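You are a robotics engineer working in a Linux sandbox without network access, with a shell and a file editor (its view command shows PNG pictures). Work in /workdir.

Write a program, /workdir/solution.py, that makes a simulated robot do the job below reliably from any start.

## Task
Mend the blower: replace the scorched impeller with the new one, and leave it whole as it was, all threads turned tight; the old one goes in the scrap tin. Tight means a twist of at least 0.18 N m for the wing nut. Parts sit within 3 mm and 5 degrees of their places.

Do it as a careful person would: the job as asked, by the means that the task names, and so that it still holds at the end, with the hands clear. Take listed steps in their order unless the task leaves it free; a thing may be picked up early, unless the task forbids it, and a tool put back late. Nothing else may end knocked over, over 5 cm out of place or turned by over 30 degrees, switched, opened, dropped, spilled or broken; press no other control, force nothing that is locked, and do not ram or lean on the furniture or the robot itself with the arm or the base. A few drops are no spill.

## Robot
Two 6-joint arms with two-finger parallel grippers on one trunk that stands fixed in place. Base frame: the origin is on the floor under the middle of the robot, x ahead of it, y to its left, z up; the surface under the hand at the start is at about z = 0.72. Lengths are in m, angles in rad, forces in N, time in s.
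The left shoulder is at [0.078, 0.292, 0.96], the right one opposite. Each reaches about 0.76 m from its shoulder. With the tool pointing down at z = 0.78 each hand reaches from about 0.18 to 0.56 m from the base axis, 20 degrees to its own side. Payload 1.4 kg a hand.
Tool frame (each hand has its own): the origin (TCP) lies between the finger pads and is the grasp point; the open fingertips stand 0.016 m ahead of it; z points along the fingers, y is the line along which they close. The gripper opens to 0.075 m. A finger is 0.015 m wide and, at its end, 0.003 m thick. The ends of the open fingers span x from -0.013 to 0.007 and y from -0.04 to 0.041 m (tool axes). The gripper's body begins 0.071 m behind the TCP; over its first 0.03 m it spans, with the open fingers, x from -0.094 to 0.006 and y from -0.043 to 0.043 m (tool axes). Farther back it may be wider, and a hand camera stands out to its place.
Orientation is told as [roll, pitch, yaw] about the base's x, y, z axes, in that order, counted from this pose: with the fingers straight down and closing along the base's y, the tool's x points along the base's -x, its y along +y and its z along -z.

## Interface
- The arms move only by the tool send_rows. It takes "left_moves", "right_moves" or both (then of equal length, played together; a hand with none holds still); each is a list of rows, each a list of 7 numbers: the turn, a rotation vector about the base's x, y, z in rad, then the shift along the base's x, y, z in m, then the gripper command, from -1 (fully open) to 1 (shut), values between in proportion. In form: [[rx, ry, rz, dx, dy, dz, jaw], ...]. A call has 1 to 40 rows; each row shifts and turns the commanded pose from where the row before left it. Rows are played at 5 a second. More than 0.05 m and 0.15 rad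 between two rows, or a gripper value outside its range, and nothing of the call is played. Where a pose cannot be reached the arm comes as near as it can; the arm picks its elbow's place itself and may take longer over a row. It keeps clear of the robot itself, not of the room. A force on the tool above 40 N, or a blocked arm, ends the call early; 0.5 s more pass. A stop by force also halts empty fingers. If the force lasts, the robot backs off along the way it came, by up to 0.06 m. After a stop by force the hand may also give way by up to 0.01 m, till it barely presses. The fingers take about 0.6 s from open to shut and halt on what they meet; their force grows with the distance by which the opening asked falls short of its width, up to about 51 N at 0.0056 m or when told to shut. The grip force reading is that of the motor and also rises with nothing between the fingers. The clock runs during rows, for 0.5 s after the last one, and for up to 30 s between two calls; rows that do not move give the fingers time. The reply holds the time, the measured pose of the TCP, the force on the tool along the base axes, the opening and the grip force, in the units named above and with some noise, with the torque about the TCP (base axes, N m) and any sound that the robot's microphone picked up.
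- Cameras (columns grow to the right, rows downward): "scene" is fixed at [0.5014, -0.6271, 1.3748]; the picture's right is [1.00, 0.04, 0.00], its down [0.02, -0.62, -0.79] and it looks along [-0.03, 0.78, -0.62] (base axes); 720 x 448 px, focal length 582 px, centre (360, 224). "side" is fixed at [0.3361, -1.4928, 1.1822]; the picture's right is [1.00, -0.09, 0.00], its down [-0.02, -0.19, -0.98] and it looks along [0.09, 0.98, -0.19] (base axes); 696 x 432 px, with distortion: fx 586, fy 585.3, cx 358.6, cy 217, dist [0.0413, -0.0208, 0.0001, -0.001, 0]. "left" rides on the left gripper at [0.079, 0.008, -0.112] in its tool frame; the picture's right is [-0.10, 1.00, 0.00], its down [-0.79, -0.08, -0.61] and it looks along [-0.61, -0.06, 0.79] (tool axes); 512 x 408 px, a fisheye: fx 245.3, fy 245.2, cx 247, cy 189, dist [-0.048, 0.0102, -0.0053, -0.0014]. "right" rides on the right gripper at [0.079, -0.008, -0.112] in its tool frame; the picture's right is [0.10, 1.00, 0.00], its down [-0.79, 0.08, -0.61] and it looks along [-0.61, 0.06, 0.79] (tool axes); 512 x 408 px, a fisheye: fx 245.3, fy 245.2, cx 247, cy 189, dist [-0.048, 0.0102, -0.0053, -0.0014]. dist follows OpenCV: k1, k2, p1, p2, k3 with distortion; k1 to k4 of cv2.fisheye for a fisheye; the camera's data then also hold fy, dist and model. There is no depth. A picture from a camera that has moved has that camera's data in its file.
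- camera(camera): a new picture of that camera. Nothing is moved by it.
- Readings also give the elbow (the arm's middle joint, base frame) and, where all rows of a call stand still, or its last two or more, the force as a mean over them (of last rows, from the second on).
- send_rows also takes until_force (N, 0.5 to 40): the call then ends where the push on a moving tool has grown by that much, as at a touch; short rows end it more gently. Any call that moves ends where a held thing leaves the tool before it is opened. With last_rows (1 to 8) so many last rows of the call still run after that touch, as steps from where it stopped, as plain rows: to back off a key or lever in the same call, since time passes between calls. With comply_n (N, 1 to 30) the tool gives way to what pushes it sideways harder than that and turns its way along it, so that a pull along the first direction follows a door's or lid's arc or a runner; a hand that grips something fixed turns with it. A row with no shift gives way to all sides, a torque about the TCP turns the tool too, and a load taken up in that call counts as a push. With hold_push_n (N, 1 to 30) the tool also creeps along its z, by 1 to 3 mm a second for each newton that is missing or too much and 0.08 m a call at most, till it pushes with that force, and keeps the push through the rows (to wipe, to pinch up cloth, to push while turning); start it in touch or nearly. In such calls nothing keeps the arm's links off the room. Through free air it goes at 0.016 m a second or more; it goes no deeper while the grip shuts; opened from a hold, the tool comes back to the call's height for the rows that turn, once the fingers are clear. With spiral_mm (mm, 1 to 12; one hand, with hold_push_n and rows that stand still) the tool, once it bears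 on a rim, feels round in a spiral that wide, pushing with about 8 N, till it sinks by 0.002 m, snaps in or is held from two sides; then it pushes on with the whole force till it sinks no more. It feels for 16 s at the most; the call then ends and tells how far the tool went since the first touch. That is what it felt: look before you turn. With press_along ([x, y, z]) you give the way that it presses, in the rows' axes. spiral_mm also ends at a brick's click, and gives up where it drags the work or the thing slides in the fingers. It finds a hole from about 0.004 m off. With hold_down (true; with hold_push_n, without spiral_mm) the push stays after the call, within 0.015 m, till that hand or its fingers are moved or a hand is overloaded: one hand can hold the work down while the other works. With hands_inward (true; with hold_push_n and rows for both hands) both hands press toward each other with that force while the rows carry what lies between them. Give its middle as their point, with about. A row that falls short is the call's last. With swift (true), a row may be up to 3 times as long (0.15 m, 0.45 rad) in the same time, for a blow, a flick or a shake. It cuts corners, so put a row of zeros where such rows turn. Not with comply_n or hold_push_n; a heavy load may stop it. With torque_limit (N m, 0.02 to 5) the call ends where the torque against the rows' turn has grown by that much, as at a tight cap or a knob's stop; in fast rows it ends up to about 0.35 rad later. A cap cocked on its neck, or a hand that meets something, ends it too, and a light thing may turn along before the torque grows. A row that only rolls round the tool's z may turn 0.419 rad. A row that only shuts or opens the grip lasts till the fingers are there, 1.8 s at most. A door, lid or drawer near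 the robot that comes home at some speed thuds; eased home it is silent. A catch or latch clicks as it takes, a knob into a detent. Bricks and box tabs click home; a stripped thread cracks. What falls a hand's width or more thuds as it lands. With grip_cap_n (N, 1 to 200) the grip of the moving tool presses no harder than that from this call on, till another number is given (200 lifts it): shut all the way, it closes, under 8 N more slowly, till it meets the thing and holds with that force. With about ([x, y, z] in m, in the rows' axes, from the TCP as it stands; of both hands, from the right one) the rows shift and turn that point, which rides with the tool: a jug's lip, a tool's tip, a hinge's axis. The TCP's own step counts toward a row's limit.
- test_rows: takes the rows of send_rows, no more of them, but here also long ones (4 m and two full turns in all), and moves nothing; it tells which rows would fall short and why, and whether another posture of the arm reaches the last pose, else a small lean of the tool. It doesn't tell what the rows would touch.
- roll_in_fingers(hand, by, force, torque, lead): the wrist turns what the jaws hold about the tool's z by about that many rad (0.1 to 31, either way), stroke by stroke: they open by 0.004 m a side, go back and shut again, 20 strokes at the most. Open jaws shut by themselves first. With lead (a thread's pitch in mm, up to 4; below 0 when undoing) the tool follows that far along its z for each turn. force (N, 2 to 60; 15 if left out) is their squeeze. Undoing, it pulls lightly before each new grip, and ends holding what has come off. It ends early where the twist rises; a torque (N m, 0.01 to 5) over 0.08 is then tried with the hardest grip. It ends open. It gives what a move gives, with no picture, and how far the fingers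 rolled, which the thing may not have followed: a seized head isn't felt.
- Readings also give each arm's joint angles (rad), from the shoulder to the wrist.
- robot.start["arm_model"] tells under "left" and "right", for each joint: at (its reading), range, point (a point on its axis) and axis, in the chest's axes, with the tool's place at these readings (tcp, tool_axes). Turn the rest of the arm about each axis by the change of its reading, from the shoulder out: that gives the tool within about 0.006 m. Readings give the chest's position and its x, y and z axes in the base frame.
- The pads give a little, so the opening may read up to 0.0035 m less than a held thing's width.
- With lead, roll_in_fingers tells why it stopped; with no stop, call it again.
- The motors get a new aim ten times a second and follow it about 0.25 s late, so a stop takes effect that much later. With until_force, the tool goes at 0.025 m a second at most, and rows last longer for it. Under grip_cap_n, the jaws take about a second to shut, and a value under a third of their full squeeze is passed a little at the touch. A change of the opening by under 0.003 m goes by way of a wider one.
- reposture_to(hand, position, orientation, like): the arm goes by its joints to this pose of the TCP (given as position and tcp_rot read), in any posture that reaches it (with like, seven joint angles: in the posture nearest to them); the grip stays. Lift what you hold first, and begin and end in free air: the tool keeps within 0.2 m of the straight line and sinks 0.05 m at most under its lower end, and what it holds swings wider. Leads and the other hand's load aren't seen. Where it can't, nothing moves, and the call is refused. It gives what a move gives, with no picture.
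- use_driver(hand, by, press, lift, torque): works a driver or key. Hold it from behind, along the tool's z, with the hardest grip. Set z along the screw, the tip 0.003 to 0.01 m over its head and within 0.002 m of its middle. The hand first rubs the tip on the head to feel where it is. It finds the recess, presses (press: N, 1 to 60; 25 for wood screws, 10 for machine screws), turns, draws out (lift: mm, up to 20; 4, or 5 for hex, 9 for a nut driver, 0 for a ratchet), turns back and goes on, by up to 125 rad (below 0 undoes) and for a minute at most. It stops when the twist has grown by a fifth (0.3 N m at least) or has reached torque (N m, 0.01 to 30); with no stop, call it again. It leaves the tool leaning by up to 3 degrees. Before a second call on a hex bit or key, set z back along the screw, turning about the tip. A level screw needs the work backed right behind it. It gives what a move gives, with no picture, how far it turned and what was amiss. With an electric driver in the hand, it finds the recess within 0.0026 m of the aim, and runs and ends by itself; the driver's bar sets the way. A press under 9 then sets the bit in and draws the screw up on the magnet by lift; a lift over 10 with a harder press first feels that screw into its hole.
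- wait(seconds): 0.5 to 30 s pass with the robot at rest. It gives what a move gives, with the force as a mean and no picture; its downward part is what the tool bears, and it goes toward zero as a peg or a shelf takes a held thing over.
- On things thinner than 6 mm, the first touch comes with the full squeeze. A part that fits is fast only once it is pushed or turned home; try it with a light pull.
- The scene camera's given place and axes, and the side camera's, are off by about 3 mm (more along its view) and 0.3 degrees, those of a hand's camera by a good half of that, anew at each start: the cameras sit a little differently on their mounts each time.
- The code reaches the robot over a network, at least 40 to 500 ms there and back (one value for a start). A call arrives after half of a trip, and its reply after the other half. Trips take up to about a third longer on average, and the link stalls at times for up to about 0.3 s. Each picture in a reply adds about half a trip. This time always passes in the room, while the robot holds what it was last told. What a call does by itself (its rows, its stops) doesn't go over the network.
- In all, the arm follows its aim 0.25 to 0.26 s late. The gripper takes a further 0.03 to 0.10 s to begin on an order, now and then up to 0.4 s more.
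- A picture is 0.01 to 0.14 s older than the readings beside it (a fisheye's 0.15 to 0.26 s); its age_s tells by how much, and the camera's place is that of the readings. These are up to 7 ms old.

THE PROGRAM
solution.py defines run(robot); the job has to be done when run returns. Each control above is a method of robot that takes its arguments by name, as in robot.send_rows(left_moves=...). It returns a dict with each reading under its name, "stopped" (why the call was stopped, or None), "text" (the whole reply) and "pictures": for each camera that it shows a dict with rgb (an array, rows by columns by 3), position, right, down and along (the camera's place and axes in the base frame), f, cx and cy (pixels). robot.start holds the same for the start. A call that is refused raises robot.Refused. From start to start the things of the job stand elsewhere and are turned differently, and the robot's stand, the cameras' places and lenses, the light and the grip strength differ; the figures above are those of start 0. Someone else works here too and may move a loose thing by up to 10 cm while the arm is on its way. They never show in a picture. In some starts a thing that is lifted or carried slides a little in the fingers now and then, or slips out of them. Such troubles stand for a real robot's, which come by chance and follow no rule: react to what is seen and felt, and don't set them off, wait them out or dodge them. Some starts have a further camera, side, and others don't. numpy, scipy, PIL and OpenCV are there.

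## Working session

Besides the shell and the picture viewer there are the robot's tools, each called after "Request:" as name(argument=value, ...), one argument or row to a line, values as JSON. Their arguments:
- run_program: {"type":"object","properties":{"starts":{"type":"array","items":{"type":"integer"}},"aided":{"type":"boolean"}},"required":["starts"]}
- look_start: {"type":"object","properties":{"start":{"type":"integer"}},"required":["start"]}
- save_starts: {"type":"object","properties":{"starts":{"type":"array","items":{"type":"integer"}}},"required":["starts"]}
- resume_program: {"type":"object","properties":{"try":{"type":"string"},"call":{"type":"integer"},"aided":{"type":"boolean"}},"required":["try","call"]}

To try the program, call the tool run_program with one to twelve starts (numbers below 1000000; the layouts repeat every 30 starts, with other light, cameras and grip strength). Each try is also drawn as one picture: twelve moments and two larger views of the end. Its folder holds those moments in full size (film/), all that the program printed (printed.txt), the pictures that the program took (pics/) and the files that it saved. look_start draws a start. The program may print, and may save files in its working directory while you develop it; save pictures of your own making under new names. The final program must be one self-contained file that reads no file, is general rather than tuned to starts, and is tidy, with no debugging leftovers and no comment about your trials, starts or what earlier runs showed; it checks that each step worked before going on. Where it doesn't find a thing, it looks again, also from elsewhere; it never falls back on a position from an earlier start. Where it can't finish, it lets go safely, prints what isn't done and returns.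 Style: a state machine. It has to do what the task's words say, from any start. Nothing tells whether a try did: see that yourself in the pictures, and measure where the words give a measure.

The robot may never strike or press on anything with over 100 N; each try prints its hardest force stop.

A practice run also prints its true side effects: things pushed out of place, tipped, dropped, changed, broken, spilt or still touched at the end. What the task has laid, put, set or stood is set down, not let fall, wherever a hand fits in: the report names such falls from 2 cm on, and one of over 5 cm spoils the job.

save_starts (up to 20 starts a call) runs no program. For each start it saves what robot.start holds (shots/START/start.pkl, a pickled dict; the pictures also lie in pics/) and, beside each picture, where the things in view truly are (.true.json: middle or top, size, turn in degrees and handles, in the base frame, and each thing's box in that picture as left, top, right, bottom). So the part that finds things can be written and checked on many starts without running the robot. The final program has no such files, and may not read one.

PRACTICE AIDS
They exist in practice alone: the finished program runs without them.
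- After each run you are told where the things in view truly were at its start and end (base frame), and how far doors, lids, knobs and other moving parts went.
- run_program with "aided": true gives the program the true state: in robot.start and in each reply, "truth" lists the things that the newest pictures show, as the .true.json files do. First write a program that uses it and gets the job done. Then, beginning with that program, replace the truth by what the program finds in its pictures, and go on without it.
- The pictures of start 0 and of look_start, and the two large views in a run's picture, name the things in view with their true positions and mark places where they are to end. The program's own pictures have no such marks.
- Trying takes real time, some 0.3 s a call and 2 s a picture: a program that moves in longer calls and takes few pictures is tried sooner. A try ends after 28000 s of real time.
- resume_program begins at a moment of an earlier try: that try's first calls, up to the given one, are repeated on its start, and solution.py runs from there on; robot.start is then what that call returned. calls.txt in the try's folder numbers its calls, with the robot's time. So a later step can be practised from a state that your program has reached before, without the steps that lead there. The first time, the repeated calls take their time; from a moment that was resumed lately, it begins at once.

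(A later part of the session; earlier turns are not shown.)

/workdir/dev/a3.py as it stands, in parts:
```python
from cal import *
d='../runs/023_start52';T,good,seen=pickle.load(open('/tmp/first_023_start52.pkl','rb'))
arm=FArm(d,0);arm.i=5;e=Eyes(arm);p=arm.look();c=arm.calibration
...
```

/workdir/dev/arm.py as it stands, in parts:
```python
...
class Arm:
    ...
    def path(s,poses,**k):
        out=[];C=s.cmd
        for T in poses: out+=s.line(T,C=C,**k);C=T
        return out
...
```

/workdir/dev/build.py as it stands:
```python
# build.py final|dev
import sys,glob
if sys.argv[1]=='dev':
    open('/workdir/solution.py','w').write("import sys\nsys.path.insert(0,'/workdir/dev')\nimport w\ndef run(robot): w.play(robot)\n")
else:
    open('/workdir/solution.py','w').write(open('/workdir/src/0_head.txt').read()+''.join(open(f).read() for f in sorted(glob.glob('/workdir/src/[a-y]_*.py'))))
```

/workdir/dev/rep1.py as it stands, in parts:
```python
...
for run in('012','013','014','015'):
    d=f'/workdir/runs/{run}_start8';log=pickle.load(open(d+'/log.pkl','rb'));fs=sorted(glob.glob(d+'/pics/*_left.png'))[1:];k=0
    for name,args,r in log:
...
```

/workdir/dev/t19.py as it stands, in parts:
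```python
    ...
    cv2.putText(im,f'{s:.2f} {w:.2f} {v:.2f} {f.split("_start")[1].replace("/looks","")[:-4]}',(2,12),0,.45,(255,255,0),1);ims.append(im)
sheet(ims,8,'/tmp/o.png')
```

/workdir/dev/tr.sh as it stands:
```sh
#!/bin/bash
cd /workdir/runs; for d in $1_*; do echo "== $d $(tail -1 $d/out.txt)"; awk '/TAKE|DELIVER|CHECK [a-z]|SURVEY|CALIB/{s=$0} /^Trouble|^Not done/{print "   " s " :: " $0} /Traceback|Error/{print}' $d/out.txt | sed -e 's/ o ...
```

Request:
run_program(
  starts=[54,55,56,57,58,59,60,61,62,63,64,65],
)

```text
start 54: the program ran to its end; ended at 1727 s after 1109 calls; force stops 0; side effects: none; picture: runs/024_start54/film.png
truly, at the start (base frame, m): blower body middle [0.57, 0.123, 0.762], turned -95.0 degrees; blue fan cover middle [0.551, 0.125, 0.799], turned -95.0 degrees; finger guard middle [0.551, 0.125, 0.804], turned -95.0 degrees; impeller middle [0.416, 0.096, 0.739], turned -60.0 degrees; wing nut middle [0.558, 0.196, 0.805], turned -95.0 degrees; wing nut middle [0.544, 0.053, 0.805], turned -95.0 degrees; scorched impeller middle [0.551, 0.125, 0.787], turned -95.0 degrees; scrap tin top [0.628, -0.155, 0.724], turned -88.0 degrees; take-away box right side middle [0.392, 0.202, 0.611], turned to 0.0 degrees (shut 90.0, open 0.0); spares board middle [0.527, 0.389, 0.724], turned -110.0 degrees; take-away box right front ear middle [0.392, 0.317, 0.611], turned to -0.0 degrees (shut 90.0, open 0.0); scrap tin middle [0.628, -0.155, 0.737], turned -88.0 degrees
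truly, at the end (base frame, m): blower body middle [0.569, 0.124, 0.762], turned -95.0 degrees; blue fan cover middle [0.549, 0.125, 0.799], turned -95.0 degrees; finger guard middle [0.55, 0.126, 0.804], turned -96.0 degrees; impeller middle [0.55, 0.125, 0.787], turned -50.0 degrees; wing nut middle [0.556, 0.197, 0.805], turned 11.0 degrees; wing nut middle [0.387, 0.223, 0.726], turned 4.0 degrees; scorched impeller middle [0.62, -0.152, 0.743], turned 132.0 degrees; scrap tin top [0.629, -0.156, 0.724], turned -88.0 degrees; spares board middle [0.527, 0.389, 0.724], turned -110.0 degrees; take-away box right front ear middle [0.392, 0.317, 0.611], turned to -0.0 degrees (shut 90.0, open 0.0); take-away box right side middle [0.392, 0.202, 0.611], turned to 0.0 degrees (shut 90.0, open 0.0)
truly, parts that move: take-away box right side turns from 90 (shut) to 0 (open) degrees: 0 at the start, 0 to 0 on the way, 0 at the end; take-away box right front ear turns from 90 (shut) to 0 (open) degrees: -0 at the start, -0 to -0 on the way, -0 at the end; smoker lid turns from 0 (shut) to 102 (open) degrees: -0 at the start, -0 to -0 on the way, -0 at the end
Done: the wing nut is on the table.
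Done: the wing nut is on the table.
Done: the finger guard is on the table.
Done: the fan cover is on the table.
Done: the scorched impeller is in the tin.
Done: the new impeller is on the blower.
Done: the fan cover is on the blower.
Done: the finger guard is on the blower.
The wing nut is tight, at a twist of 0.54 N m.
Done: the wing nut is on the blower.
Trouble: the wing nut has moved.
Trouble: a wing nut does not take its thread.
Trouble: the wing nut could not be followed.
Trouble: the wing nut is not where it was.
Trouble: the wing nut could not be followed.
Trouble: the wing nut is not where it was.
Trouble: the wing nut could not be followed.
Not done: the wing nut is not on the blower.

start 55: the program ran to its end; ended at 1293 s after 779 calls; force stops 1, the hardest at 40 N; side effects: none; picture: runs/024_start55/film.png
truly, at the start (base frame, m): blower body middle [0.412, 0.062, 0.762], turned -16.0 degrees; blue fan cover middle [0.407, 0.044, 0.799], turned -16.0 degrees; finger guard middle [0.407, 0.044, 0.804], turned -16.0 degrees; impeller middle [0.284, 0.214, 0.747], turned -40.0 degrees; wing nut middle [0.338, 0.064, 0.805], turned -16.0 degrees; wing nut middle [0.477, 0.024, 0.805], turned -16.0 degrees; scorched impeller middle [0.407, 0.044, 0.787], turned -16.0 degrees; scrap tin top [0.687, -0.019, 0.724], turned -65.0 degrees; spares board middle [0.307, 0.283, 0.724], turned -42.0 degrees; leaflet middle [0.58, 0.384, 0.853], turned -45.0 degrees; take-away box right back ear middle [0.357, -0.015, 0.611], turned to 0.0 degrees (shut 90.0, open 0.0); take-away box right lid wing middle [0.446, -0.089, 0.611], turned to 0.0 degrees (shut 90.0, open 0.0); take-away box right side middle [0.276, 0.066, 0.611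], turned to 0.0 degrees (shut 90.0, open 0.0); take-away box right front ear middle [0.195, 0.148, 0.611], turned to -0.0 degrees (shut 90.0, open 0.0); scrap tin middle [0.687, -0.019, 0.737], turned -65.0 degrees
truly, at the end (base frame, m): blower body middle [0.412, 0.063, 0.762], turned -17.0 degrees; blue fan cover middle [0.407, 0.045, 0.799], turned -17.0 degrees; finger guard middle [0.407, 0.045, 0.804], turned -16.0 degrees; impeller middle [0.407, 0.045, 0.787], turned 28.0 degrees; wing nut middle [0.338, 0.066, 0.805], turned 3.0 degrees; wing nut middle [0.476, 0.024, 0.805], turned 5.0 degrees; scorched impeller middle [0.684, -0.012, 0.743], turned -116.0 degrees; scrap tin top [0.689, -0.02, 0.724], turned -65.0 degrees; spares board middle [0.307, 0.283, 0.724], turned -42.0 degrees; leaflet middle [0.58, 0.384, 0.853], turned -45.0 degrees; take-away box right front ear middle [0.195, 0.148, 0.611], turned to -0.0 degrees (shut 90.0, open 0.0)
truly, parts that move: take-away box right back ear turns from 90 (shut) to 0 (open) degrees: 0 at the start, 0 to 0 on the way, 0 at the end; take-away box right lid wing turns from 90 (shut) to 0 (open) degrees: 0 at the start, 0 to 0 on the way, 0 at the end; take-away box right side turns from 90 (shut) to 0 (open) degrees: 0 at the start, 0 to 0 on the way, 0 at the end; take-away box right front ear turns from 90 (shut) to 0 (open) degrees: -0 at the start, -0 to -0 on the way, -0 at the end
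Done: the wing nut is on the table.
Trouble: the left arm was stopped: stopped in row 1 (left hand): the force on the tool passed its limit at 40 N (the readings are from after the stop); the commanded pose is now the measured one.
Done: the wing nut is on the table.
Done: the finger guard is on the table.
Done: the fan cover is on the table.
Done: the scorched impeller is in the tin.
Done: the new impeller is on the blower.
Done: the fan cover is on the blower.
Done: the finger guard is on the blower.
The wing nut is tight, at a twist of 0.51 N m.
Done: the wing nut is on the blower.
The wing nut is tight, at a twist of 0.58 N m.
Done: the wing nut is on the blower.

start 56: the program ran to its end; ended at 1516 s after 767 calls; force stops 0; side effects: none; picture: runs/024_start56/film.png
truly, at the start (base frame, m): blower body middle [0.449, 0.083, 0.762], turned -72.0 degrees; blue fan cover middle [0.431, 0.077, 0.799], turned -72.0 degrees; finger guard middle [0.431, 0.077, 0.804], turned -72.0 degrees; impeller middle [0.318, 0.343, 0.747], turned -137.0 degrees; wing nut middle [0.408, 0.145, 0.805], turned -72.0 degrees; wing nut middle [0.453, 0.008, 0.805], turned -72.0 degrees; scorched impeller middle [0.431, 0.077, 0.787], turned -72.0 degrees; scrap tin top [0.705, -0.042, 0.724], turned -60.0 degrees; spares board middle [0.28, 0.319, 0.724], turned -80.0 degrees; leaflet middle [0.624, 0.347, 0.853], turned -37.0 degrees
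truly, at the end (base frame, m): blower body middle [0.448, 0.082, 0.762], turned -71.0 degrees; blue fan cover middle [0.43, 0.076, 0.799], turned -72.0 degrees; finger guard middle [0.43, 0.076, 0.804], turned -72.0 degrees; impeller middle [0.43, 0.076, 0.787], turned -162.0 degrees; wing nut middle [0.407, 0.144, 0.805], turned -105.0 degrees; wing nut middle [0.453, 0.008, 0.805], turned 1.0 degrees; scorched impeller middle [0.697, -0.036, 0.743], turned -162.0 degrees; scrap tin top [0.706, -0.043, 0.724], turned -60.0 degrees; spares board middle [0.28, 0.319, 0.724], turned -80.0 degrees; leaflet middle [0.624, 0.347, 0.853], turned -37.0 degrees
Done: the wing nut is on the table.
Done: the wing nut is on the table.
Done: the finger guard is on the table.
Done: the fan cover is on the table.
Done: the scorched impeller is in the tin.
Done: the new impeller is on the blower.
Done: the fan cover is on the blower.
Done: the finger guard is on the blower.
The wing nut is tight, at a twist of 0.62 N m.
Done: the wing nut is on the blower.
The wing nut is tight, at a twist of 0.56 N m.
Done: the wing nut is on the blower.

start 57: the program ran to its end; ended at 1117 s after 786 calls; force stops 0; side effects: none; picture: runs/024_start57/film.png
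truly, at the start (base frame, m): blower body middle [0.442, 0.055, 0.762], turned 3.0 degrees; blue fan cover middle [0.443, 0.036, 0.799], turned 3.0 degrees; finger guard middle [0.443, 0.036, 0.804], turned 3.0 degrees; impeller middle [0.285, 0.269, 0.747], turned -145.0 degrees; wing nut middle [0.371, 0.032, 0.805], turned 3.0 degrees; wing nut middle [0.515, 0.04, 0.805], turned 3.0 degrees; scorched impeller middle [0.443, 0.036, 0.787], turned 3.0 degrees; scrap tin top [0.683, -0.055, 0.724], turned -37.0 degrees; spares board middle [0.234, 0.273, 0.724], turned -5.0 degrees; scrap tin middle [0.683, -0.055, 0.737], turned -37.0 degrees
truly, at the end (base frame, m): blower body middle [0.442, 0.056, 0.762], turned 3.0 degrees; blue fan cover middle [0.443, 0.036, 0.799], turned 3.0 degrees; finger guard middle [0.443, 0.036, 0.804], turned 3.0 degrees; impeller middle [0.285, 0.269, 0.747], turned -145.0 degrees; wing nut middle [0.316, 0.667, 0.729], turned 47.0 degrees; wing nut middle [0.617, 0.072, 0.727], turned 158.0 degrees; scorched impeller middle [0.443, 0.037, 0.787], turned 3.0 degrees; scrap tin top [0.683, -0.055, 0.724], turned -37.0 degrees; spares board middle [0.234, 0.273, 0.724], turned -5.0 degrees
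Done: the wing nut is on the table.
Trouble: the fingers find no hold on a wing nut.
Trouble: the fingers find no hold on a wing nut.
Trouble: the fingers find no hold on a wing nut.
Trouble: the fingers find no hold on a wing nut.
Trouble: the fingers find no hold on a wing nut.
Trouble: the fingers find no hold on a wing nut.
Trouble: the fingers find no hold on a wing nut.
Not done: the wing nut is not on the table.
Not done: the finger guard is not on the table.
Not done: the fan cover is not on the table.
Not done: the scorched impeller is not in the tin.
Not done: the new impeller is not on the blower.
Not done: the fan cover is not on the blower.
Not done: the finger guard is not on the blower.
Not done: the wing nut is not on the blower.
Not done: the wing nut is not on the blower.

start 58: the program ran to its end; ended at 1255 s after 759 calls; force stops 0; side effects: none; picture: runs/024_start58/film.png
truly, at the start (base frame, m): blower body middle [0.41, 0.109, 0.762], turned -57.0 degrees; blue fan cover middle [0.394, 0.099, 0.799], turned -57.0 degrees; finger guard middle [0.394, 0.099, 0.804], turned -57.0 degrees; impeller middle [0.333, 0.388, 0.739], turned -133.0 degrees; wing nut middle [0.355, 0.159, 0.805], turned -57.0 degrees; wing nut middle [0.433, 0.038, 0.805], turned -57.0 degrees; scorched impeller middle [0.394, 0.099, 0.787], turned -57.0 degrees; scrap tin top [0.647, -0.024, 0.724], turned -54.0 degrees; spares board middle [0.229, 0.31, 0.724], turned -8.0 degrees; leaflet middle [0.621, 0.298, 0.853], turned -45.0 degrees; take-away box right back ear middle [0.322, 0.02, 0.611], turned to 0.0 degrees (shut 90.0, open 0.0); take-away box right lid wing middle [0.41, -0.054, 0.611], turned to 0.0 degrees (shut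 90.0, open 0.0); take-away box right side middle [0.241, 0.101, 0.611], turned to 0.0 degrees (shut 90.0, open 0.0); take-away box right front ear middle [0.159, 0.183, 0.611], turned to -0.0 degrees (shut 90.0, open 0.0); scrap tin middle [0.647, -0.024, 0.737], turned -54.0 degrees
truly, at the end (base frame, m): blower body middle [0.41, 0.108, 0.762], turned -58.0 degrees; blue fan cover middle [0.394, 0.098, 0.799], turned -58.0 degrees; finger guard middle [0.394, 0.098, 0.804], turned -58.0 degrees; impeller middle [0.394, 0.098, 0.787], turned 122.0 degrees; wing nut middle [0.356, 0.159, 0.805], turned -47.0 degrees; wing nut middle [0.433, 0.037, 0.805], turned 9.0 degrees; scorched impeller middle [0.635, -0.016, 0.743], turned -163.0 degrees; scrap tin top [0.647, -0.024, 0.724], turned -54.0 degrees; spares board middle [0.229, 0.31, 0.724], turned -8.0 degrees; leaflet middle [0.621, 0.298, 0.853], turned -45.0 degrees; take-away box right front ear middle [0.159, 0.183, 0.611], turned to -0.0 degrees (shut 90.0, open 0.0); take-away box right side middle [0.241, 0.101, 0.611], turned to 0.0 degrees (shut 90.0, open 0.0)
truly, parts that move: take-away box right back ear turns from 90 (shut) to 0 (open) degrees: 0 at the start, 0 to 0 on the way, 0 at the end; take-away box right lid wing turns from 90 (shut) to 0 (open) degrees: 0 at the start, 0 to 0 on the way, 0 at the end; take-away box right side turns from 90 (shut) to 0 (open) degrees: 0 at the start, 0 to 0 on the way, 0 at the end; take-away box right front ear turns from 90 (shut) to 0 (open) degrees: -0 at the start, -0 to -0 on the way, -0 at the end
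Done: the wing nut is on the table.
Done: the wing nut is on the table.
Done: the finger guard is on the table.
Done: the fan cover is on the table.
Done: the scorched impeller is in the tin.
Done: the new impeller is on the blower.
Done: the fan cover is on the blower.
Done: the finger guard is on the blower.
The wing nut is tight, at a twist of 0.86 N m.
Done: the wing nut is on the blower.
The wing nut is tight, at a twist of 0.47 N m.
Done: the wing nut is on the blower.

start 59: the program ran to its end; ended at 970 s after 613 calls; force stops 0; side effects: none; picture: runs/024_start59/film.png
truly, at the start (base frame, m): blower body middle [0.411, 0.101, 0.762], turned -35.0 degrees; blue fan cover middle [0.4, 0.085, 0.799], turned -35.0 degrees; finger guard middle [0.4, 0.085, 0.804], turned -35.0 degrees; impeller middle [0.322, 0.418, 0.747], turned -19.0 degrees; wing nut middle [0.341, 0.126, 0.805], turned -35.0 degrees; wing nut middle [0.459, 0.044, 0.805], turned -35.0 degrees; scorched impeller middle [0.4, 0.085, 0.787], turned -35.0 degrees; scrap tin top [0.674, 0.034, 0.724], turned -60.0 degrees; spares board middle [0.279, 0.397, 0.724], turned -31.0 degrees; leaflet middle [0.681, 0.325, 0.853], turned -46.0 degrees; take-away box right lid wing middle [0.446, -0.018, 0.611], turned to 0.0 degrees (shut 90.0, open 0.0); take-away box right back ear middle [0.357, 0.056, 0.611], turned to 0.0 degrees (shut 90.0, open 0.0); take-away box right side middle [0.276, 0.137, 0.611], turned to 0.0 degrees (shut 90.0, open 0.0); take-away box right front ear middle [0.195, 0.218, 0.611], turned to -0.0 degrees (shut 90.0, open 0.0); scrap tin middle [0.674, 0.034, 0.737], turned -60.0 degrees
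truly, at the end (base frame, m): blower body middle [0.411, 0.101, 0.762], turned -35.0 degrees; blue fan cover middle [0.399, 0.085, 0.799], turned -35.0 degrees; finger guard middle [0.402, 0.181, 0.747], turned -53.0 degrees; impeller middle [0.4, 0.085, 0.787], turned -80.0 degrees; wing nut middle [0.548, 0.197, 0.729], turned -37.0 degrees; wing nut middle [0.36, 0.277, 0.729], turned 30.0 degrees; scorched impeller middle [0.666, 0.042, 0.743], turned -113.0 degrees; scrap tin top [0.676, 0.034, 0.724], turned -60.0 degrees; spares board middle [0.279, 0.397, 0.724], turned -31.0 degrees; take-away box right front ear middle [0.195, 0.218, 0.611], turned to -0.0 degrees (shut 90.0, open 0.0); take-away box right side middle [0.276, 0.137, 0.611], turned to 0.0 degrees (shut 90.0, open 0.0); leaflet middle [0.681, 0.325, 0.853], turned -46.0 degrees
truly, parts that move: take-away box right lid wing turns from 90 (shut) to 0 (open) degrees: 0 at the start, 0 to 0 on the way, 0 at the end; take-away box right back ear turns from 90 (shut) to 0 (open) degrees: 0 at the start, 0 to 0 on the way, 0 at the end; take-away box right side turns from 90 (shut) to 0 (open) degrees: 0 at the start, 0 to 0 on the way, 0 at the end; take-away box right front ear turns from 90 (shut) to 0 (open) degrees: -0 at the start, -0 to -0 on the way, -0 at the end
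Done: the wing nut is on the table.
Done: the wing nut is on the table.
Done: the finger guard is on the table.
Done: the fan cover is on the table.
Done: the scorched impeller is in the tin.
Done: the new impeller is on the blower.
Done: the fan cover is on the blower.
Trouble: the left arm was stopped: stopped in row 16 (left hand): the held thing left the tool; the commanded pose is now the measured one.
Trouble: the finger guard is not where it was.
Trouble: the finger guard is not where it was.
Trouble: the finger guard is not where it was.
Trouble: the finger guard is not where it was.
Trouble: the finger guard is not where it was.
Trouble: the finger guard is not where it was.
Not done: the finger guard is not on the blower.
Not done: the wing nut is not on the blower.
Not done: the wing nut is not on the blower.

start 60: the program ran to its end; ended at 1578 s after 1049 calls; force stops 0; side effects: none; picture: runs/024_start60/film.png
truly, at the start (base frame, m): blower body middle [0.477, 0.083, 0.762], turned -47.0 degrees; blue fan cover middle [0.464, 0.07, 0.799], turned -47.0 degrees; finger guard middle [0.464, 0.07, 0.804], turned -47.0 degrees; impeller middle [0.323, 0.318, 0.747], turned -131.0 degrees; wing nut middle [0.414, 0.122, 0.805], turned -47.0 degrees; wing nut middle [0.513, 0.017, 0.805], turned -47.0 degrees; scorched impeller middle [0.464, 0.07, 0.787], turned -47.0 degrees; scrap tin top [0.69, -0.074, 0.724], turned -48.0 degrees; spares board middle [0.328, 0.264, 0.724], turned -59.0 degrees; leaflet middle [0.643, 0.324, 0.853], turned -52.0 degrees; scrap tin middle [0.69, -0.074, 0.737], turned -48.0 degrees
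truly, at the end (base frame, m): blower body middle [0.479, 0.083, 0.762], turned -48.0 degrees; blue fan cover middle [0.465, 0.071, 0.799], turned -48.0 degrees; finger guard middle [0.465, 0.07, 0.804], turned -49.0 degrees; impeller middle [0.465, 0.071, 0.787], turned 176.0 degrees; wing nut middle [0.417, 0.125, 0.805], turned -28.0 degrees; wing nut middle [0.512, 0.017, 0.805], turned -42.0 degrees; scorched impeller middle [0.688, -0.069, 0.743], turned -121.0 degrees; scrap tin top [0.692, -0.075, 0.724], turned -48.0 degrees; spares board middle [0.328, 0.264, 0.724], turned -59.0 degrees; leaflet middle [0.643, 0.324, 0.853], turned -52.0 degrees
Done: the wing nut is on the table.
Done: the wing nut is on the table.
Done: the finger guard is on the table.
Done: the fan cover is on the table.
Done: the scorched impeller is in the tin.
Done: the new impeller is on the blower.
Done: the fan cover is on the blower.
Done: the finger guard is on the blower.
The wing nut is tight, at a twist of 1.04 N m.
Done: the wing nut is on the blower.
The wing nut is tight, at a twist of 0.55 N m.
Done: the wing nut is on the blower.

start 61: the program ran to its end; ended at 1519 s after 927 calls; force stops 0; side effects: none; picture: runs/024_start61/film.png
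truly, at the start (base frame, m): blower body middle [0.434, 0.047, 0.762], turned -58.0 degrees; blue fan cover middle [0.418, 0.037, 0.799], turned -58.0 degrees; finger guard middle [0.418, 0.037, 0.804], turned -58.0 degrees; impeller middle [0.325, 0.247, 0.747], turned -93.0 degrees; wing nut middle [0.379, 0.098, 0.805], turned -58.0 degrees; wing nut middle [0.456, -0.024, 0.805], turned -58.0 degrees; scorched impeller middle [0.418, 0.037, 0.787], turned -58.0 degrees; scrap tin top [0.696, -0.02, 0.724], turned -41.0 degrees; spares board middle [0.305, 0.285, 0.724], turned -31.0 degrees
truly, at the end (base frame, m): blower body middle [0.435, 0.048, 0.762], turned -58.0 degrees; blue fan cover middle [0.419, 0.037, 0.799], turned -58.0 degrees; finger guard middle [0.419, 0.037, 0.804], turned -58.0 degrees; impeller middle [0.419, 0.038, 0.787], turned -148.0 degrees; wing nut middle [0.38, 0.099, 0.805], turned 6.0 degrees; wing nut middle [0.457, -0.023, 0.805], turned -49.0 degrees; scorched impeller middle [0.691, -0.017, 0.743], turned -117.0 degrees; scrap tin top [0.697, -0.021, 0.724], turned -41.0 degrees; spares board middle [0.305, 0.285, 0.724], turned -31.0 degrees; leaflet middle [0.665, 0.299, 0.853], turned -43.0 degrees
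Done: the wing nut is on the table.
Done: the wing nut is on the table.
Done: the finger guard is on the table.
Done: the fan cover is on the table.
Done: the scorched impeller is in the tin.
Done: the new impeller is on the blower.
Done: the fan cover is on the blower.
Done: the finger guard is on the blower.
The wing nut is tight, at a twist of 0.54 N m.
Done: the wing nut is on the blower.
The wing nut is tight, at a twist of 0.57 N m.
Done: the wing nut is on the blower.

start 62: the program ran to its end; ended at 1237 s after 738 calls; force stops 0; side effects: none; picture: runs/024_start62/film.png
truly, at the start (base frame, m): blower body middle [0.376, 0.108, 0.762], turned -51.0 degrees; blue fan cover middle [0.361, 0.096, 0.799], turned -51.0 degrees; finger guard middle [0.361, 0.096, 0.804], turned -51.0 degrees; impeller middle [0.299, 0.378, 0.747], turned -97.0 degrees; wing nut middle [0.316, 0.152, 0.805], turned -51.0 degrees; wing nut middle [0.406, 0.04, 0.805], turned -51.0 degrees; scorched impeller middle [0.361, 0.096, 0.787], turned -51.0 degrees; scrap tin top [0.624, 0.031, 0.724], turned -49.0 degrees; spares board middle [0.242, 0.349, 0.724], turned -40.0 degrees; scrap tin middle [0.624, 0.031, 0.737], turned -49.0 degrees; leaflet middle [0.647, 0.305, 0.853], turned -46.0 degrees
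truly, at the end (base frame, m): blower body middle [0.376, 0.108, 0.762], turned -51.0 degrees; blue fan cover middle [0.361, 0.096, 0.799], turned -51.0 degrees; finger guard middle [0.361, 0.096, 0.804], turned -51.0 degrees; impeller middle [0.361, 0.096, 0.787], turned 129.0 degrees; wing nut middle [0.316, 0.152, 0.805], turned -3.0 degrees; wing nut middle [0.406, 0.04, 0.805], turned 7.0 degrees; scorched impeller middle [0.618, 0.036, 0.743], turned -114.0 degrees; scrap tin top [0.624, 0.031, 0.724], turned -49.0 degrees; spares board middle [0.242, 0.349, 0.724], turned -40.0 degrees; leaflet middle [0.647, 0.305, 0.853], turned -46.0 degrees
Done: the wing nut is on the table.
Done: the wing nut is on the table.
Done: the finger guard is on the table.
Done: the fan cover is on the table.
Trouble: the scorched impeller did not come to rest in the tin.
Done: the scorched impeller is in the tin.
Done: the new impeller is on the blower.
Done: the fan cover is on the blower.
Done: the finger guard is on the blower.
The wing nut is tight, at a twist of 0.67 N m.
Done: the wing nut is on the blower.
The wing nut is tight, at a twist of 0.48 N m.
Done: the wing nut is on the blower.

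start 63: the program ran to its end; ended at 1819 s after 984 calls; force stops 0; side effects: none; picture: runs/024_start63/film.png
truly, at the start (base frame, m): blower body middle [0.482, 0.189, 0.762], turned -14.0 degrees; blue fan cover middle [0.478, 0.171, 0.799], turned -14.0 degrees; finger guard middle [0.478, 0.171, 0.804], turned -14.0 degrees; impeller middle [0.35, 0.483, 0.747], turned 0.0 degrees; wing nut middle [0.408, 0.188, 0.805], turned -14.0 degrees; wing nut middle [0.548, 0.154, 0.805], turned -14.0 degrees; scorched impeller middle [0.478, 0.171, 0.787], turned -14.0 degrees; scrap tin top [0.74, 0.047, 0.724], turned -34.0 degrees; spares board middle [0.338, 0.405, 0.724], turned -62.0 degrees; take-away box right front ear middle [0.23, 0.254, 0.611], turned to -0.0 degrees (shut 90.0, open 0.0); take-away box right side middle [0.311, 0.172, 0.611], turned to 0.0 degrees (shut 90.0, open 0.0); serving board middle [0.198, 0.445, 0.615], turned -45.0 degrees; take-away box right back ear middle [0.393, 0.091, 0.611], turned to 0.0 degrees (shut 90.0, open 0.0); take-away box right lid wing middle [0.481, 0.017, 0.611], turned to 0.0 degrees (shut 90.0, open 0.0); leaflet middle [0.648, 0.454, 0.853], turned -48.0 degrees
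truly, at the end (base frame, m): blower body middle [0.482, 0.189, 0.762], turned -13.0 degrees; blue fan cover middle [0.478, 0.17, 0.799], turned -14.0 degrees; finger guard middle [0.478, 0.17, 0.804], turned -14.0 degrees; impeller middle [0.478, 0.17, 0.787], turned -58.0 degrees; wing nut middle [0.408, 0.187, 0.805], turned 19.0 degrees; wing nut middle [0.548, 0.154, 0.805], turned -38.0 degrees; scorched impeller middle [0.742, 0.049, 0.743], turned -111.0 degrees; scrap tin top [0.746, 0.044, 0.724], turned -34.0 degrees; spares board middle [0.338, 0.405, 0.724], turned -62.0 degrees; take-away box right front ear middle [0.23, 0.254, 0.611], turned to -0.0 degrees (shut 90.0, open 0.0); take-away box right side middle [0.311, 0.172, 0.611], turned to 0.0 degrees (shut 90.0, open 0.0); serving board middle [0.198, 0.445, 0.615], turned -45.0 degrees; leaflet middle [0.648, 0.454, 0.853], turned -48.0 degrees
truly, parts that move: take-away box right front ear turns from 90 (shut) to 0 (open) degrees: -0 at the start, -0 to -0 on the way, -0 at the end; take-away box right side turns from 90 (shut) to 0 (open) degrees: 0 at the start, 0 to 0 on the way, 0 at the end; take-away box right back ear turns from 90 (shut) to 0 (open) degrees: 0 at the start, 0 to 0 on the way, 0 at the end; take-away box right lid wing turns from 90 (shut) to 0 (open) degrees: 0 at the start, 0 to 0 on the way, 0 at the end
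Done: the wing nut is on the table.
Done: the wing nut is on the table.
Done: the finger guard is on the table.
Done: the fan cover is on the table.
Done: the scorched impeller is in the tin.
Done: the new impeller is on the blower.
Done: the fan cover is on the blower.
Done: the finger guard is on the blower.
The wing nut is tight, at a twist of 0.56 N m.
Done: the wing nut is on the blower.
The wing nut is tight, at a twist of 0.57 N m.
Done: the wing nut is on the blower.

start 64: the program ran to its end; ended at 1469 s after 761 calls; force stops 0; side effects: none; picture: runs/024_start64/film.png
truly, at the start (base frame, m): blower body middle [0.483, 0.179, 0.762], turned -24.0 degrees; blue fan cover middle [0.475, 0.162, 0.799], turned -24.0 degrees; finger guard middle [0.475, 0.162, 0.804], turned -24.0 degrees; impeller middle [0.329, 0.31, 0.747], turned -142.0 degrees; wing nut middle [0.409, 0.191, 0.805], turned -24.0 degrees; wing nut middle [0.541, 0.132, 0.805], turned -24.0 degrees; scorched impeller middle [0.475, 0.162, 0.787], turned -24.0 degrees; scrap tin top [0.725, 0.078, 0.724], turned -50.0 degrees; spares board middle [0.346, 0.376, 0.724], turned -30.0 degrees
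truly, at the end (base frame, m): blower body middle [0.482, 0.178, 0.762], turned -24.0 degrees; blue fan cover middle [0.475, 0.161, 0.799], turned -24.0 degrees; finger guard middle [0.475, 0.161, 0.804], turned -24.0 degrees; impeller middle [0.475, 0.161, 0.787], turned 156.0 degrees; wing nut middle [0.409, 0.191, 0.805], turned 25.0 degrees; wing nut middle [0.54, 0.132, 0.805], turned 20.0 degrees; scorched impeller middle [0.716, 0.08, 0.743], turned -108.0 degrees; scrap tin top [0.727, 0.077, 0.724], turned -50.0 degrees; spares board middle [0.347, 0.376, 0.724], turned -29.0 degrees; take-away box right front ear middle [0.23, 0.254, 0.611], turned to -0.0 degrees (shut 90.0, open 0.0); take-away box right side middle [0.311, 0.172, 0.611], turned to 0.0 degrees (shut 90.0, open 0.0)
truly, parts that move: take-away box right front ear turns from 90 (shut) to 0 (open) degrees: -0 at the start, -0 to -0 on the way, -0 at the end; take-away box right side turns from 90 (shut) to 0 (open) degrees: 0 at the start, 0 to 0 on the way, 0 at the end
Done: the wing nut is on the table.
Done: the wing nut is on the table.
Done: the finger guard is on the table.
Done: the fan cover is on the table.
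Done: the scorched impeller is in the tin.
Trouble: the new impeller is not where it was.
Done: the new impeller is on the blower.
Done: the fan cover is on the blower.
Done: the finger guard is on the blower.
The wing nut is tight, at a twist of 0.63 N m.
Done: the wing nut is on the blower.
The wing nut is tight, at a twist of 0.56 N m.
Done: the wing nut is on the blower.

start 65: the program ran to its end; ended at 1479 s after 949 calls; force stops 0; side effects: none; picture: runs/024_start65/film.png
truly, at the start (base frame, m): blower body middle [0.502, 0.207, 0.762], turned -19.0 degrees; blue fan cover middle [0.496, 0.189, 0.799], turned -19.0 degrees; finger guard middle [0.496, 0.189, 0.804], turned -19.0 degrees; impeller middle [0.323, 0.476, 0.747], turned -164.0 degrees; wing nut middle [0.427, 0.212, 0.805], turned -19.0 degrees; wing nut middle [0.564, 0.166, 0.805], turned -19.0 degrees; scorched impeller middle [0.496, 0.189, 0.787], turned -19.0 degrees; scrap tin top [0.728, 0.041, 0.724], turned -46.0 degrees; spares board middle [0.311, 0.43, 0.724], turned -45.0 degrees; leaflet middle [0.641, 0.445, 0.853], turned -35.0 degrees
truly, at the end (base frame, m): blower body middle [0.502, 0.207, 0.762], turned -19.0 degrees; blue fan cover middle [0.496, 0.189, 0.799], turned -18.0 degrees; finger guard middle [0.496, 0.189, 0.804], turned -18.0 degrees; impeller middle [0.495, 0.189, 0.787], turned 162.0 degrees; wing nut middle [0.427, 0.212, 0.805], turned 22.0 degrees; wing nut middle [0.564, 0.166, 0.805], turned -16.0 degrees; scorched impeller middle [0.719, 0.045, 0.743], turned -111.0 degrees; scrap tin top [0.732, 0.039, 0.724], turned -46.0 degrees; spares board middle [0.311, 0.43, 0.724], turned -45.0 degrees; take-away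 box right front ear middle [0.23, 0.254, 0.611], turned to -0.0 degrees (shut 90.0, open 0.0); take-away box right side middle [0.311, 0.172, 0.611], turned to 0.0 degrees (shut 90.0, open 0.0); leaflet middle [0.641, 0.445, 0.853], turned -35.0 degrees
truly, parts that move: take-away box right front ear turns from 90 (shut) to 0 (open) degrees: -0 at the start, -0 to -0 on the way, -0 at the end; take-away box right side turns from 90 (shut) to 0 (open) degrees: 0 at the start, 0 to 0 on the way, 0 at the end
Done: the wing nut is on the table.
Done: the wing nut is on the table.
Done: the finger guard is on the table.
Done: the fan cover is on the table.
Done: the scorched impeller is in the tin.
Done: the new impeller is on the blower.
Trouble: the left arm was stopped: stopped in row 9 (left hand): the held thing left the tool; the commanded pose is now the measured one.
Done: the fan cover is on the blower.
Done: the finger guard is on the blower.
The wing nut is tight, at a twist of 0.60 N m.
Done: the wing nut is on the blower.
The wing nut is tight, at a twist of 0.47 N m.
Done: the wing nut is on the blower.
```

```bash
cd /workdir/runs/024_start54; ls; ls pics | wc -l; ls pics | head -6; head -c 900 calls.txt; echo; sed -n 60,62p calls.txt | cut -c1-400; cat pics/$(ls pics | grep json | sed -n 10p) | head -c 900
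```

```text
calls.txt
film
film.png
pics
printed.txt
solution.py
486
000_left.json
000_left.png
000_right.json
000_right.png
000_scene.json
000_scene.png
1 2.5 s send_rows
2 5.3 s send_rows
3 5.5 s camera
4 7.4 s send_rows
5 7.5 s camera
6 9.8 s send_rows
7 10.0 s camera
8 11.9 s send_rows
9 12.0 s camera
10 13.9 s send_rows
11 14.0 s camera
12 15.9 s send_rows
13 16.1 s camera
14 32.0 s send_rows
15 32.1 s camera
16 34.9 s send_rows
17 35.0 s camera
18 38.6 s send_rows
19 38.7 s camera
20 44.5 s send_rows
21 44.6 s camera
22 48.4 s send_rows
23 48.5 s camera
24 50.4 s send_rows
25 53.1 s send_rows
26 53.2 s camera
27 54.8 s send_rows
28 55.0 s camera
29 56.9 s send_rows
30 58.4 s send_rows
31 59.8 s send_rows
32 61.5 s send_rows
33 61.6 s camera
34 63.4 s send_rows
35 67.5 s send_rows
36 67.6 s camera
37 69.8 s send_rows
38 69.9 s camera
39 72.5 s send_rows
40 72.6 s camera
41 74.8 s send_rows
42 74.9 s camera
43 76.8 s send_rows
44 77.0 s camera
45 78.9 s send_rows
46 79.0 s camera
47 84.6 s send_rows
48 84.7 s camera
49 90.5 s send_row
60 112.9 s send_rows
61 114.2 s send_rows
62 115.2 s send_rows
{"position": [0.141, 0.4293, 1.1077], "right": [-0.761, 0.6485, 0.0129], "down": [0.4496, 0.5132, 0.7311], "along": [0.4675, 0.5622, -0.6822], "f": 245.3, "cx": 247.0, "cy": 189.0, "fy": 245.2, "dist": [-0.048, 0.0102, -0.0053, -0.0014], "model": "fisheye", "age_s": 0.171}
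```

```bash
cd /workdir/dev; cat > pics.py <<'E'
# pics.py run [n...]: sheet of the program's own pictures; without n lists them
import sys,glob,os,cv2,numpy as np
d='../runs/'+sys.argv[1]+'/pics/';fs=sorted(glob.glob(d+'*_left.png'),key=lambda f:int(os.path.basename(f).split('_')[0]))
ns=[int(os.path.basename(f).split('_')[0]) for f in fs]
cams=[l.split() for l in open(d+'../calls.txt') if 'camera' in l]
if len(sys.argv)==2: print(len(ns),ns[:5],ns[-5:],len(cams),cams[-1])
else:
    ims=[]
    for a in sys.argv[2:]:
        for n in (range(*map(int,a.split(':'))) if ':' in a else [int(a)]):
            im=cv2.imread(fs[n]);cv2.putText(im,f'{n} call {cams[n-1][0]}',(4,22),0,.8,(0,255,255),2);ims.append(im)
    c=min(len(ims),4 if len(ims)>9 else 3)
    while len(ims)%c: ims.append(ims[0]*0)
    s=np.vstack([np.hstack(ims[i:i+c]) for i in range(0,len(ims),c)])
    cv2.imwrite('/tmp/o.png',cv2.resize(s,None,fx=3/max(c,3),fy=3/max(c,3),interpolation=cv2.INTER_AREA))
E
for s in 54 57 59 55; do python pics.py 024_start$s; done; python pics.py 024_start59 -14:-2
```

```text
240 [0, 4, 6, 8, 11] [1162, 1164, 1166, 1168, 1170] 239 ['1106', '1721.1', 's', 'camera']
160 [0, 3, 6, 8, 10] [810, 816, 822, 828, 836] 159 ['779', '1103.9', 's', 'camera']
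159 [0, 4, 6, 8, 11] [653, 655, 657, 659, 662] 158 ['610', '963.4', 's', 'camera']
143 [0, 4, 6, 8, 11] [793, 801, 810, 818, 826] 142 ['767', '1272.2', 's', 'camera']
```

View /tmp/o.png

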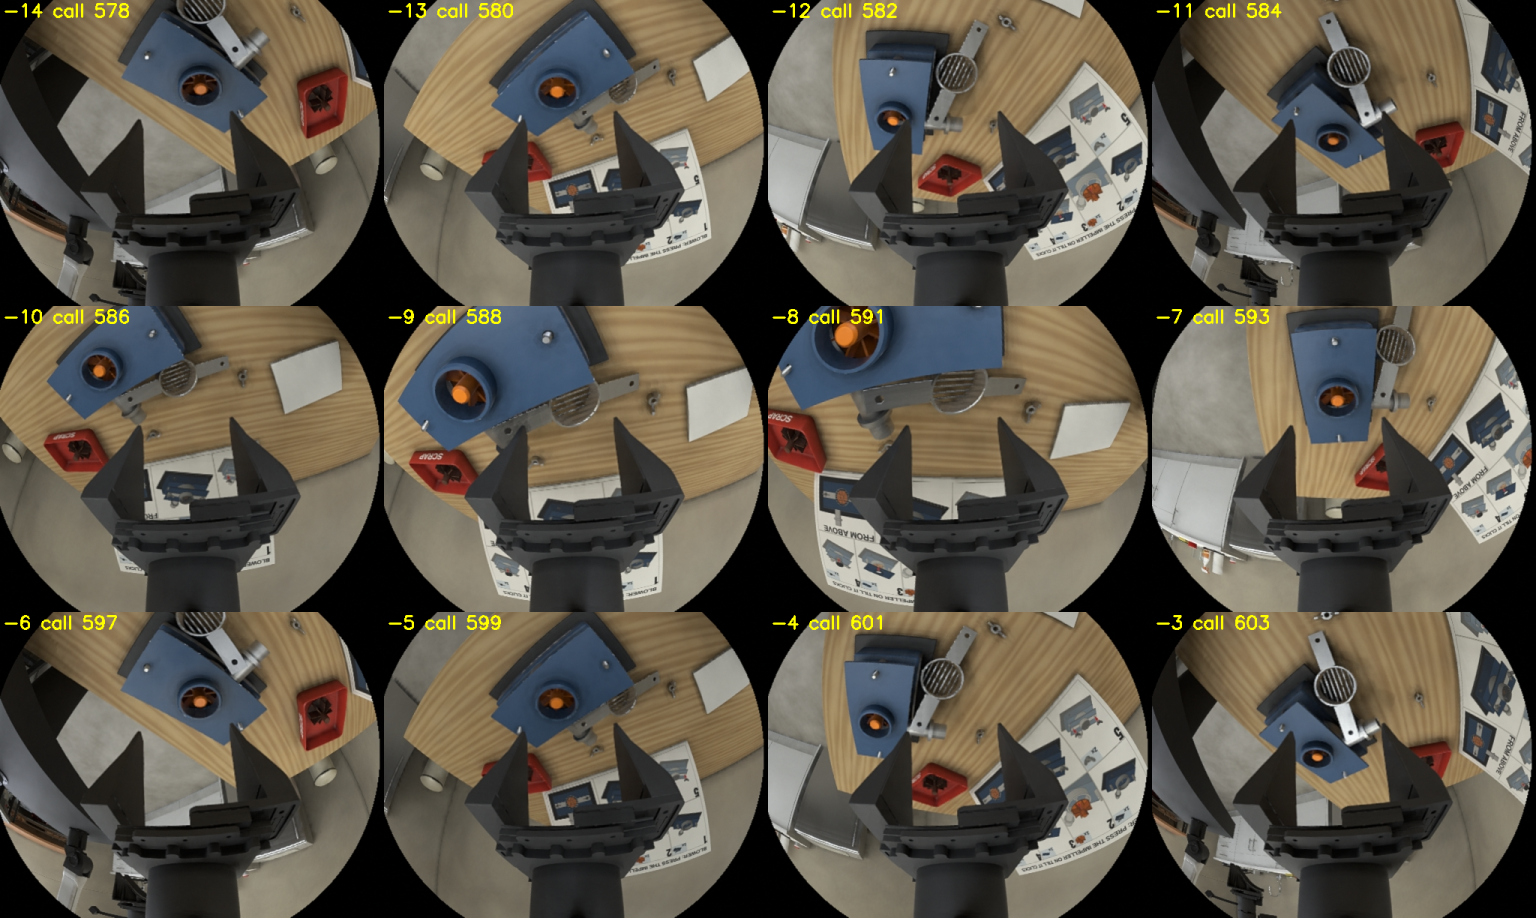

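```bash
cd /workdir/dev; python build.py dev
```

```text
(no output)
```

Request:
run_program(
  starts=[54,55,57,59],
  aided=true,
)

```text
start 54: the program ran to its end; ended at 1566 s after 966 calls; force stops 0; side effects: none; picture: runs/025_start54/film.png
truly, at the start (base frame, m): blower body middle [0.57, 0.123, 0.762], turned -95.0 degrees; blue fan cover middle [0.551, 0.125, 0.799], turned -95.0 degrees; finger guard middle [0.551, 0.125, 0.804], turned -95.0 degrees; impeller middle [0.416, 0.096, 0.739], turned -60.0 degrees; wing nut middle [0.558, 0.196, 0.805], turned -95.0 degrees; wing nut middle [0.544, 0.053, 0.805], turned -95.0 degrees; scorched impeller middle [0.551, 0.125, 0.787], turned -95.0 degrees; scrap tin top [0.628, -0.155, 0.724], turned -88.0 degrees; take-away box right side middle [0.392, 0.202, 0.611], turned to 0.0 degrees (shut 90.0, open 0.0); spares board middle [0.527, 0.389, 0.724], turned -110.0 degrees; take-away box right front ear middle [0.392, 0.317, 0.611], turned to -0.0 degrees (shut 90.0, open 0.0); scrap tin middle [0.628, -0.155, 0.737], turned -88.0 degrees
truly, at the end (base frame, m): blower body middle [0.57, 0.123, 0.762], turned -95.0 degrees; blue fan cover middle [0.551, 0.125, 0.799], turned -95.0 degrees; finger guard middle [0.55, 0.125, 0.804], turned -95.0 degrees; impeller middle [0.551, 0.125, 0.787], turned -50.0 degrees; wing nut middle [0.557, 0.196, 0.805], turned -93.0 degrees; wing nut middle [0.544, 0.053, 0.805], turned -124.0 degrees; scorched impeller middle [0.625, -0.151, 0.743], turned 140.0 degrees; scrap tin top [0.63, -0.156, 0.724], turned -88.0 degrees; spares board middle [0.527, 0.389, 0.724], turned -110.0 degrees; take-away box right front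 ear middle [0.392, 0.317, 0.611], turned to -0.0 degrees (shut 90.0, open 0.0); take-away box right side middle [0.392, 0.202, 0.611], turned to 0.0 degrees (shut 90.0, open 0.0)
truly, parts that move: take-away box right side turns from 90 (shut) to 0 (open) degrees: 0 at the start, 0 to 0 on the way, 0 at the end; take-away box right front ear turns from 90 (shut) to 0 (open) degrees: -0 at the start, -0 to -0 on the way, -0 at the end; smoker lid turns from 0 (shut) to 102 (open) degrees: -0 at the start, -0 to -0 on the way, -0 at the end

start 55: the program ran to its end; ended at 1349 s after 831 calls; force stops 0; side effects: none; picture: runs/025_start55/film.png
truly, at the start (base frame, m): blower body middle [0.412, 0.062, 0.762], turned -16.0 degrees; blue fan cover middle [0.407, 0.044, 0.799], turned -16.0 degrees; finger guard middle [0.407, 0.044, 0.804], turned -16.0 degrees; impeller middle [0.284, 0.214, 0.747], turned -40.0 degrees; wing nut middle [0.338, 0.064, 0.805], turned -16.0 degrees; wing nut middle [0.477, 0.024, 0.805], turned -16.0 degrees; scorched impeller middle [0.407, 0.044, 0.787], turned -16.0 degrees; scrap tin top [0.687, -0.019, 0.724], turned -65.0 degrees; spares board middle [0.307, 0.283, 0.724], turned -42.0 degrees; leaflet middle [0.58, 0.384, 0.853], turned -45.0 degrees; take-away box right back ear middle [0.357, -0.015, 0.611], turned to 0.0 degrees (shut 90.0, open 0.0); take-away box right lid wing middle [0.446, -0.089, 0.611], turned to 0.0 degrees (shut 90.0, open 0.0); take-away box right side middle [0.276, 0.066, 0.611], turned to 0.0 degrees (shut 90.0, open 0.0); take-away box right front ear middle [0.195, 0.148, 0.611], turned to -0.0 degrees (shut 90.0, open 0.0); scrap tin middle [0.687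, -0.019, 0.737], turned -65.0 degrees
truly, at the end (base frame, m): blower body middle [0.415, 0.065, 0.762], turned -19.0 degrees; blue fan cover middle [0.409, 0.046, 0.799], turned -20.0 degrees; finger guard middle [0.409, 0.046, 0.804], turned -20.0 degrees; impeller middle [0.408, 0.047, 0.787], turned 26.0 degrees; wing nut middle [0.34, 0.071, 0.805], turned -60.0 degrees; wing nut middle [0.476, 0.023, 0.805], turned 2.0 degrees; scorched impeller middle [0.686, -0.014, 0.743], turned -116.0 degrees; scrap tin top [0.69, -0.02, 0.724], turned -65.0 degrees; spares board middle [0.307, 0.283, 0.724], turned -42.0 degrees; leaflet middle [0.58, 0.384, 0.853], turned -45.0 degrees; take-away box right front ear middle [0.195, 0.148, 0.611], turned to -0.0 degrees (shut 90.0, open 0.0)
truly, parts that move: take-away box right back ear turns from 90 (shut) to 0 (open) degrees: 0 at the start, 0 to 0 on the way, 0 at the end; take-away box right lid wing turns from 90 (shut) to 0 (open) degrees: 0 at the start, 0 to 0 on the way, 0 at the end; take-away box right side turns from 90 (shut) to 0 (open) degrees: 0 at the start, 0 to 0 on the way, 0 at the end; take-away box right front ear turns from 90 (shut) to 0 (open) degrees: -0 at the start, -0 to -0 on the way, -0 at the end

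start 57: the program ran to its end; ended at 1539 s after 1013 calls; force stops 0; side effects: none; picture: runs/025_start57/film.png
truly, at the start (base frame, m): blower body middle [0.442, 0.055, 0.762], turned 3.0 degrees; blue fan cover middle [0.443, 0.036, 0.799], turned 3.0 degrees; finger guard middle [0.443, 0.036, 0.804], turned 3.0 degrees; impeller middle [0.285, 0.269, 0.747], turned -145.0 degrees; wing nut middle [0.371, 0.032, 0.805], turned 3.0 degrees; wing nut middle [0.515, 0.04, 0.805], turned 3.0 degrees; scorched impeller middle [0.443, 0.036, 0.787], turned 3.0 degrees; scrap tin top [0.683, -0.055, 0.724], turned -37.0 degrees; spares board middle [0.234, 0.273, 0.724], turned -5.0 degrees; scrap tin middle [0.683, -0.055, 0.737], turned -37.0 degrees
truly, at the end (base frame, m): blower body middle [0.442, 0.056, 0.762], turned 4.0 degrees; blue fan cover middle [0.443, 0.037, 0.799], turned 4.0 degrees; finger guard middle [0.443, 0.037, 0.804], turned 4.0 degrees; impeller middle [0.443, 0.037, 0.787], turned -131.0 degrees; wing nut middle [0.372, 0.033, 0.805], turned -5.0 degrees; wing nut middle [0.515, 0.042, 0.805], turned 78.0 degrees; scorched impeller middle [0.683, -0.051, 0.743], turned -76.0 degrees; scrap tin top [0.684, -0.055, 0.724], turned -37.0 degrees; spares board middle [0.234, 0.273, 0.724], turned -5.0 degrees

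start 59: the program ran to its end; ended at 1244 s after 739 calls; force stops 0; side effects: none; picture: runs/025_start59/film.png
truly, at the start (base frame, m): blower body middle [0.411, 0.101, 0.762], turned -35.0 degrees; blue fan cover middle [0.4, 0.085, 0.799], turned -35.0 degrees; finger guard middle [0.4, 0.085, 0.804], turned -35.0 degrees; impeller middle [0.322, 0.418, 0.747], turned -19.0 degrees; wing nut middle [0.341, 0.126, 0.805], turned -35.0 degrees; wing nut middle [0.459, 0.044, 0.805], turned -35.0 degrees; scorched impeller middle [0.4, 0.085, 0.787], turned -35.0 degrees; scrap tin top [0.674, 0.034, 0.724], turned -60.0 degrees; spares board middle [0.279, 0.397, 0.724], turned -31.0 degrees; leaflet middle [0.681, 0.325, 0.853], turned -46.0 degrees; take-away box right lid wing middle [0.446, -0.018, 0.611], turned to 0.0 degrees (shut 90.0, open 0.0); take-away box right back ear middle [0.357, 0.056, 0.611], turned to 0.0 degrees (shut 90.0, open 0.0); take-away box right side middle [0.276, 0.137, 0.611], turned to 0.0 degrees (shut 90.0, open 0.0); take-away box right front ear middle [0.195, 0.218, 0.611], turned to -0.0 degrees (shut 90.0, open 0.0); scrap tin middle [0.674, 0.034, 0.737], turned -60.0 degrees
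truly, at the end (base frame, m): blower body middle [0.41, 0.1, 0.762], turned -35.0 degrees; blue fan cover middle [0.4, 0.085, 0.799], turned -35.0 degrees; finger guard middle [0.4, 0.084, 0.804], turned -36.0 degrees; impeller middle [0.399, 0.085, 0.787], turned -80.0 degrees; wing nut middle [0.34, 0.126, 0.805], turned 16.0 degrees; wing nut middle [0.458, 0.044, 0.805], turned -12.0 degrees; scorched impeller middle [0.661, 0.042, 0.743], turned -113.0 degrees; scrap tin top [0.675, 0.034, 0.724], turned -60.0 degrees; spares board middle [0.279, 0.397, 0.724], turned -31.0 degrees; take-away box right front ear middle [0.195, 0.218, 0.611], turned to -0.0 degrees (shut 90.0, open 0.0); take-away box right side middle [0.276, 0.137, 0.611], turned to 0.0 degrees (shut 90.0, open 0.0); leaflet middle [0.681, 0.325, 0.853], turned -46.0 degrees
truly, parts that move: take-away box right lid wing turns from 90 (shut) to 0 (open) degrees: 0 at the start, 0 to 0 on the way, 0 at the end; take-away box right back ear turns from 90 (shut) to 0 (open) degrees: 0 at the start, 0 to 0 on the way, 0 at the end; take-away box right side turns from 90 (shut) to 0 (open) degrees: 0 at the start, 0 to 0 on the way, 0 at the end; take-away box right front ear turns from 90 (shut) to 0 (open) degrees: -0 at the start, -0 to -0 on the way, -0 at the end
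```

```bash
cd /workdir/dev; ./tr.sh 025; grep camera ../runs/024_start57/calls.txt | awk '{printf "%d:%s ",NR,$1}' | cut -c1-900
```

```text
== 025_start54 [966 1566] END cpu 60
== 025_start55 [831 1349] END cpu 52
== 025_start57 [1013 1539] END cpu 55
== 025_start59 [739 1244] END cpu 46
1:3 2:5 3:7 4:9 5:11 6:13 7:15 8:17 9:19 10:21 11:23 12:26 13:28 14:32 15:35 16:37 17:39 18:41 19:43 20:45 21:47 22:49 23:52 24:54 25:56 26:63 27:71 28:80 29:91 30:101 31:108 32:115 33:123 34:131 35:138 36:151 37:160 38:166 39:168 40:179 41:183 42:185 43:187 44:194 45:201 46:208 47:216 48:224 49:232 50:242 51:249 52:256 53:264 54:272 55:279 56:289 57:296 58:303 59:310 60:317 61:324 62:331 63:338 64:345 65:352 66:361 67:368 68:377 69:384 70:394 71:401 72:407 73:416 74:428 75:434 76:436 77:438 78:441 79:443 80:445 81:451 82:461 83:467 84:473 85:479 86:486 87:488 88:490 89:493 90:495 91:497 92:507 93:513 94:521 95:528 96:535 97:543 98:545 99:547 100:549 101:551 102:553 103:555 104:557 105:559 106:561 107:563 108:566 109:568 110:572 111:575 112:577 113:579 114:581 115:583 116:585 117:587 118:589 119:592 120:594 121:596 122:603 123:609 124:615 125:621 126:628 127:636 128:638 129:640 130:643 1
```

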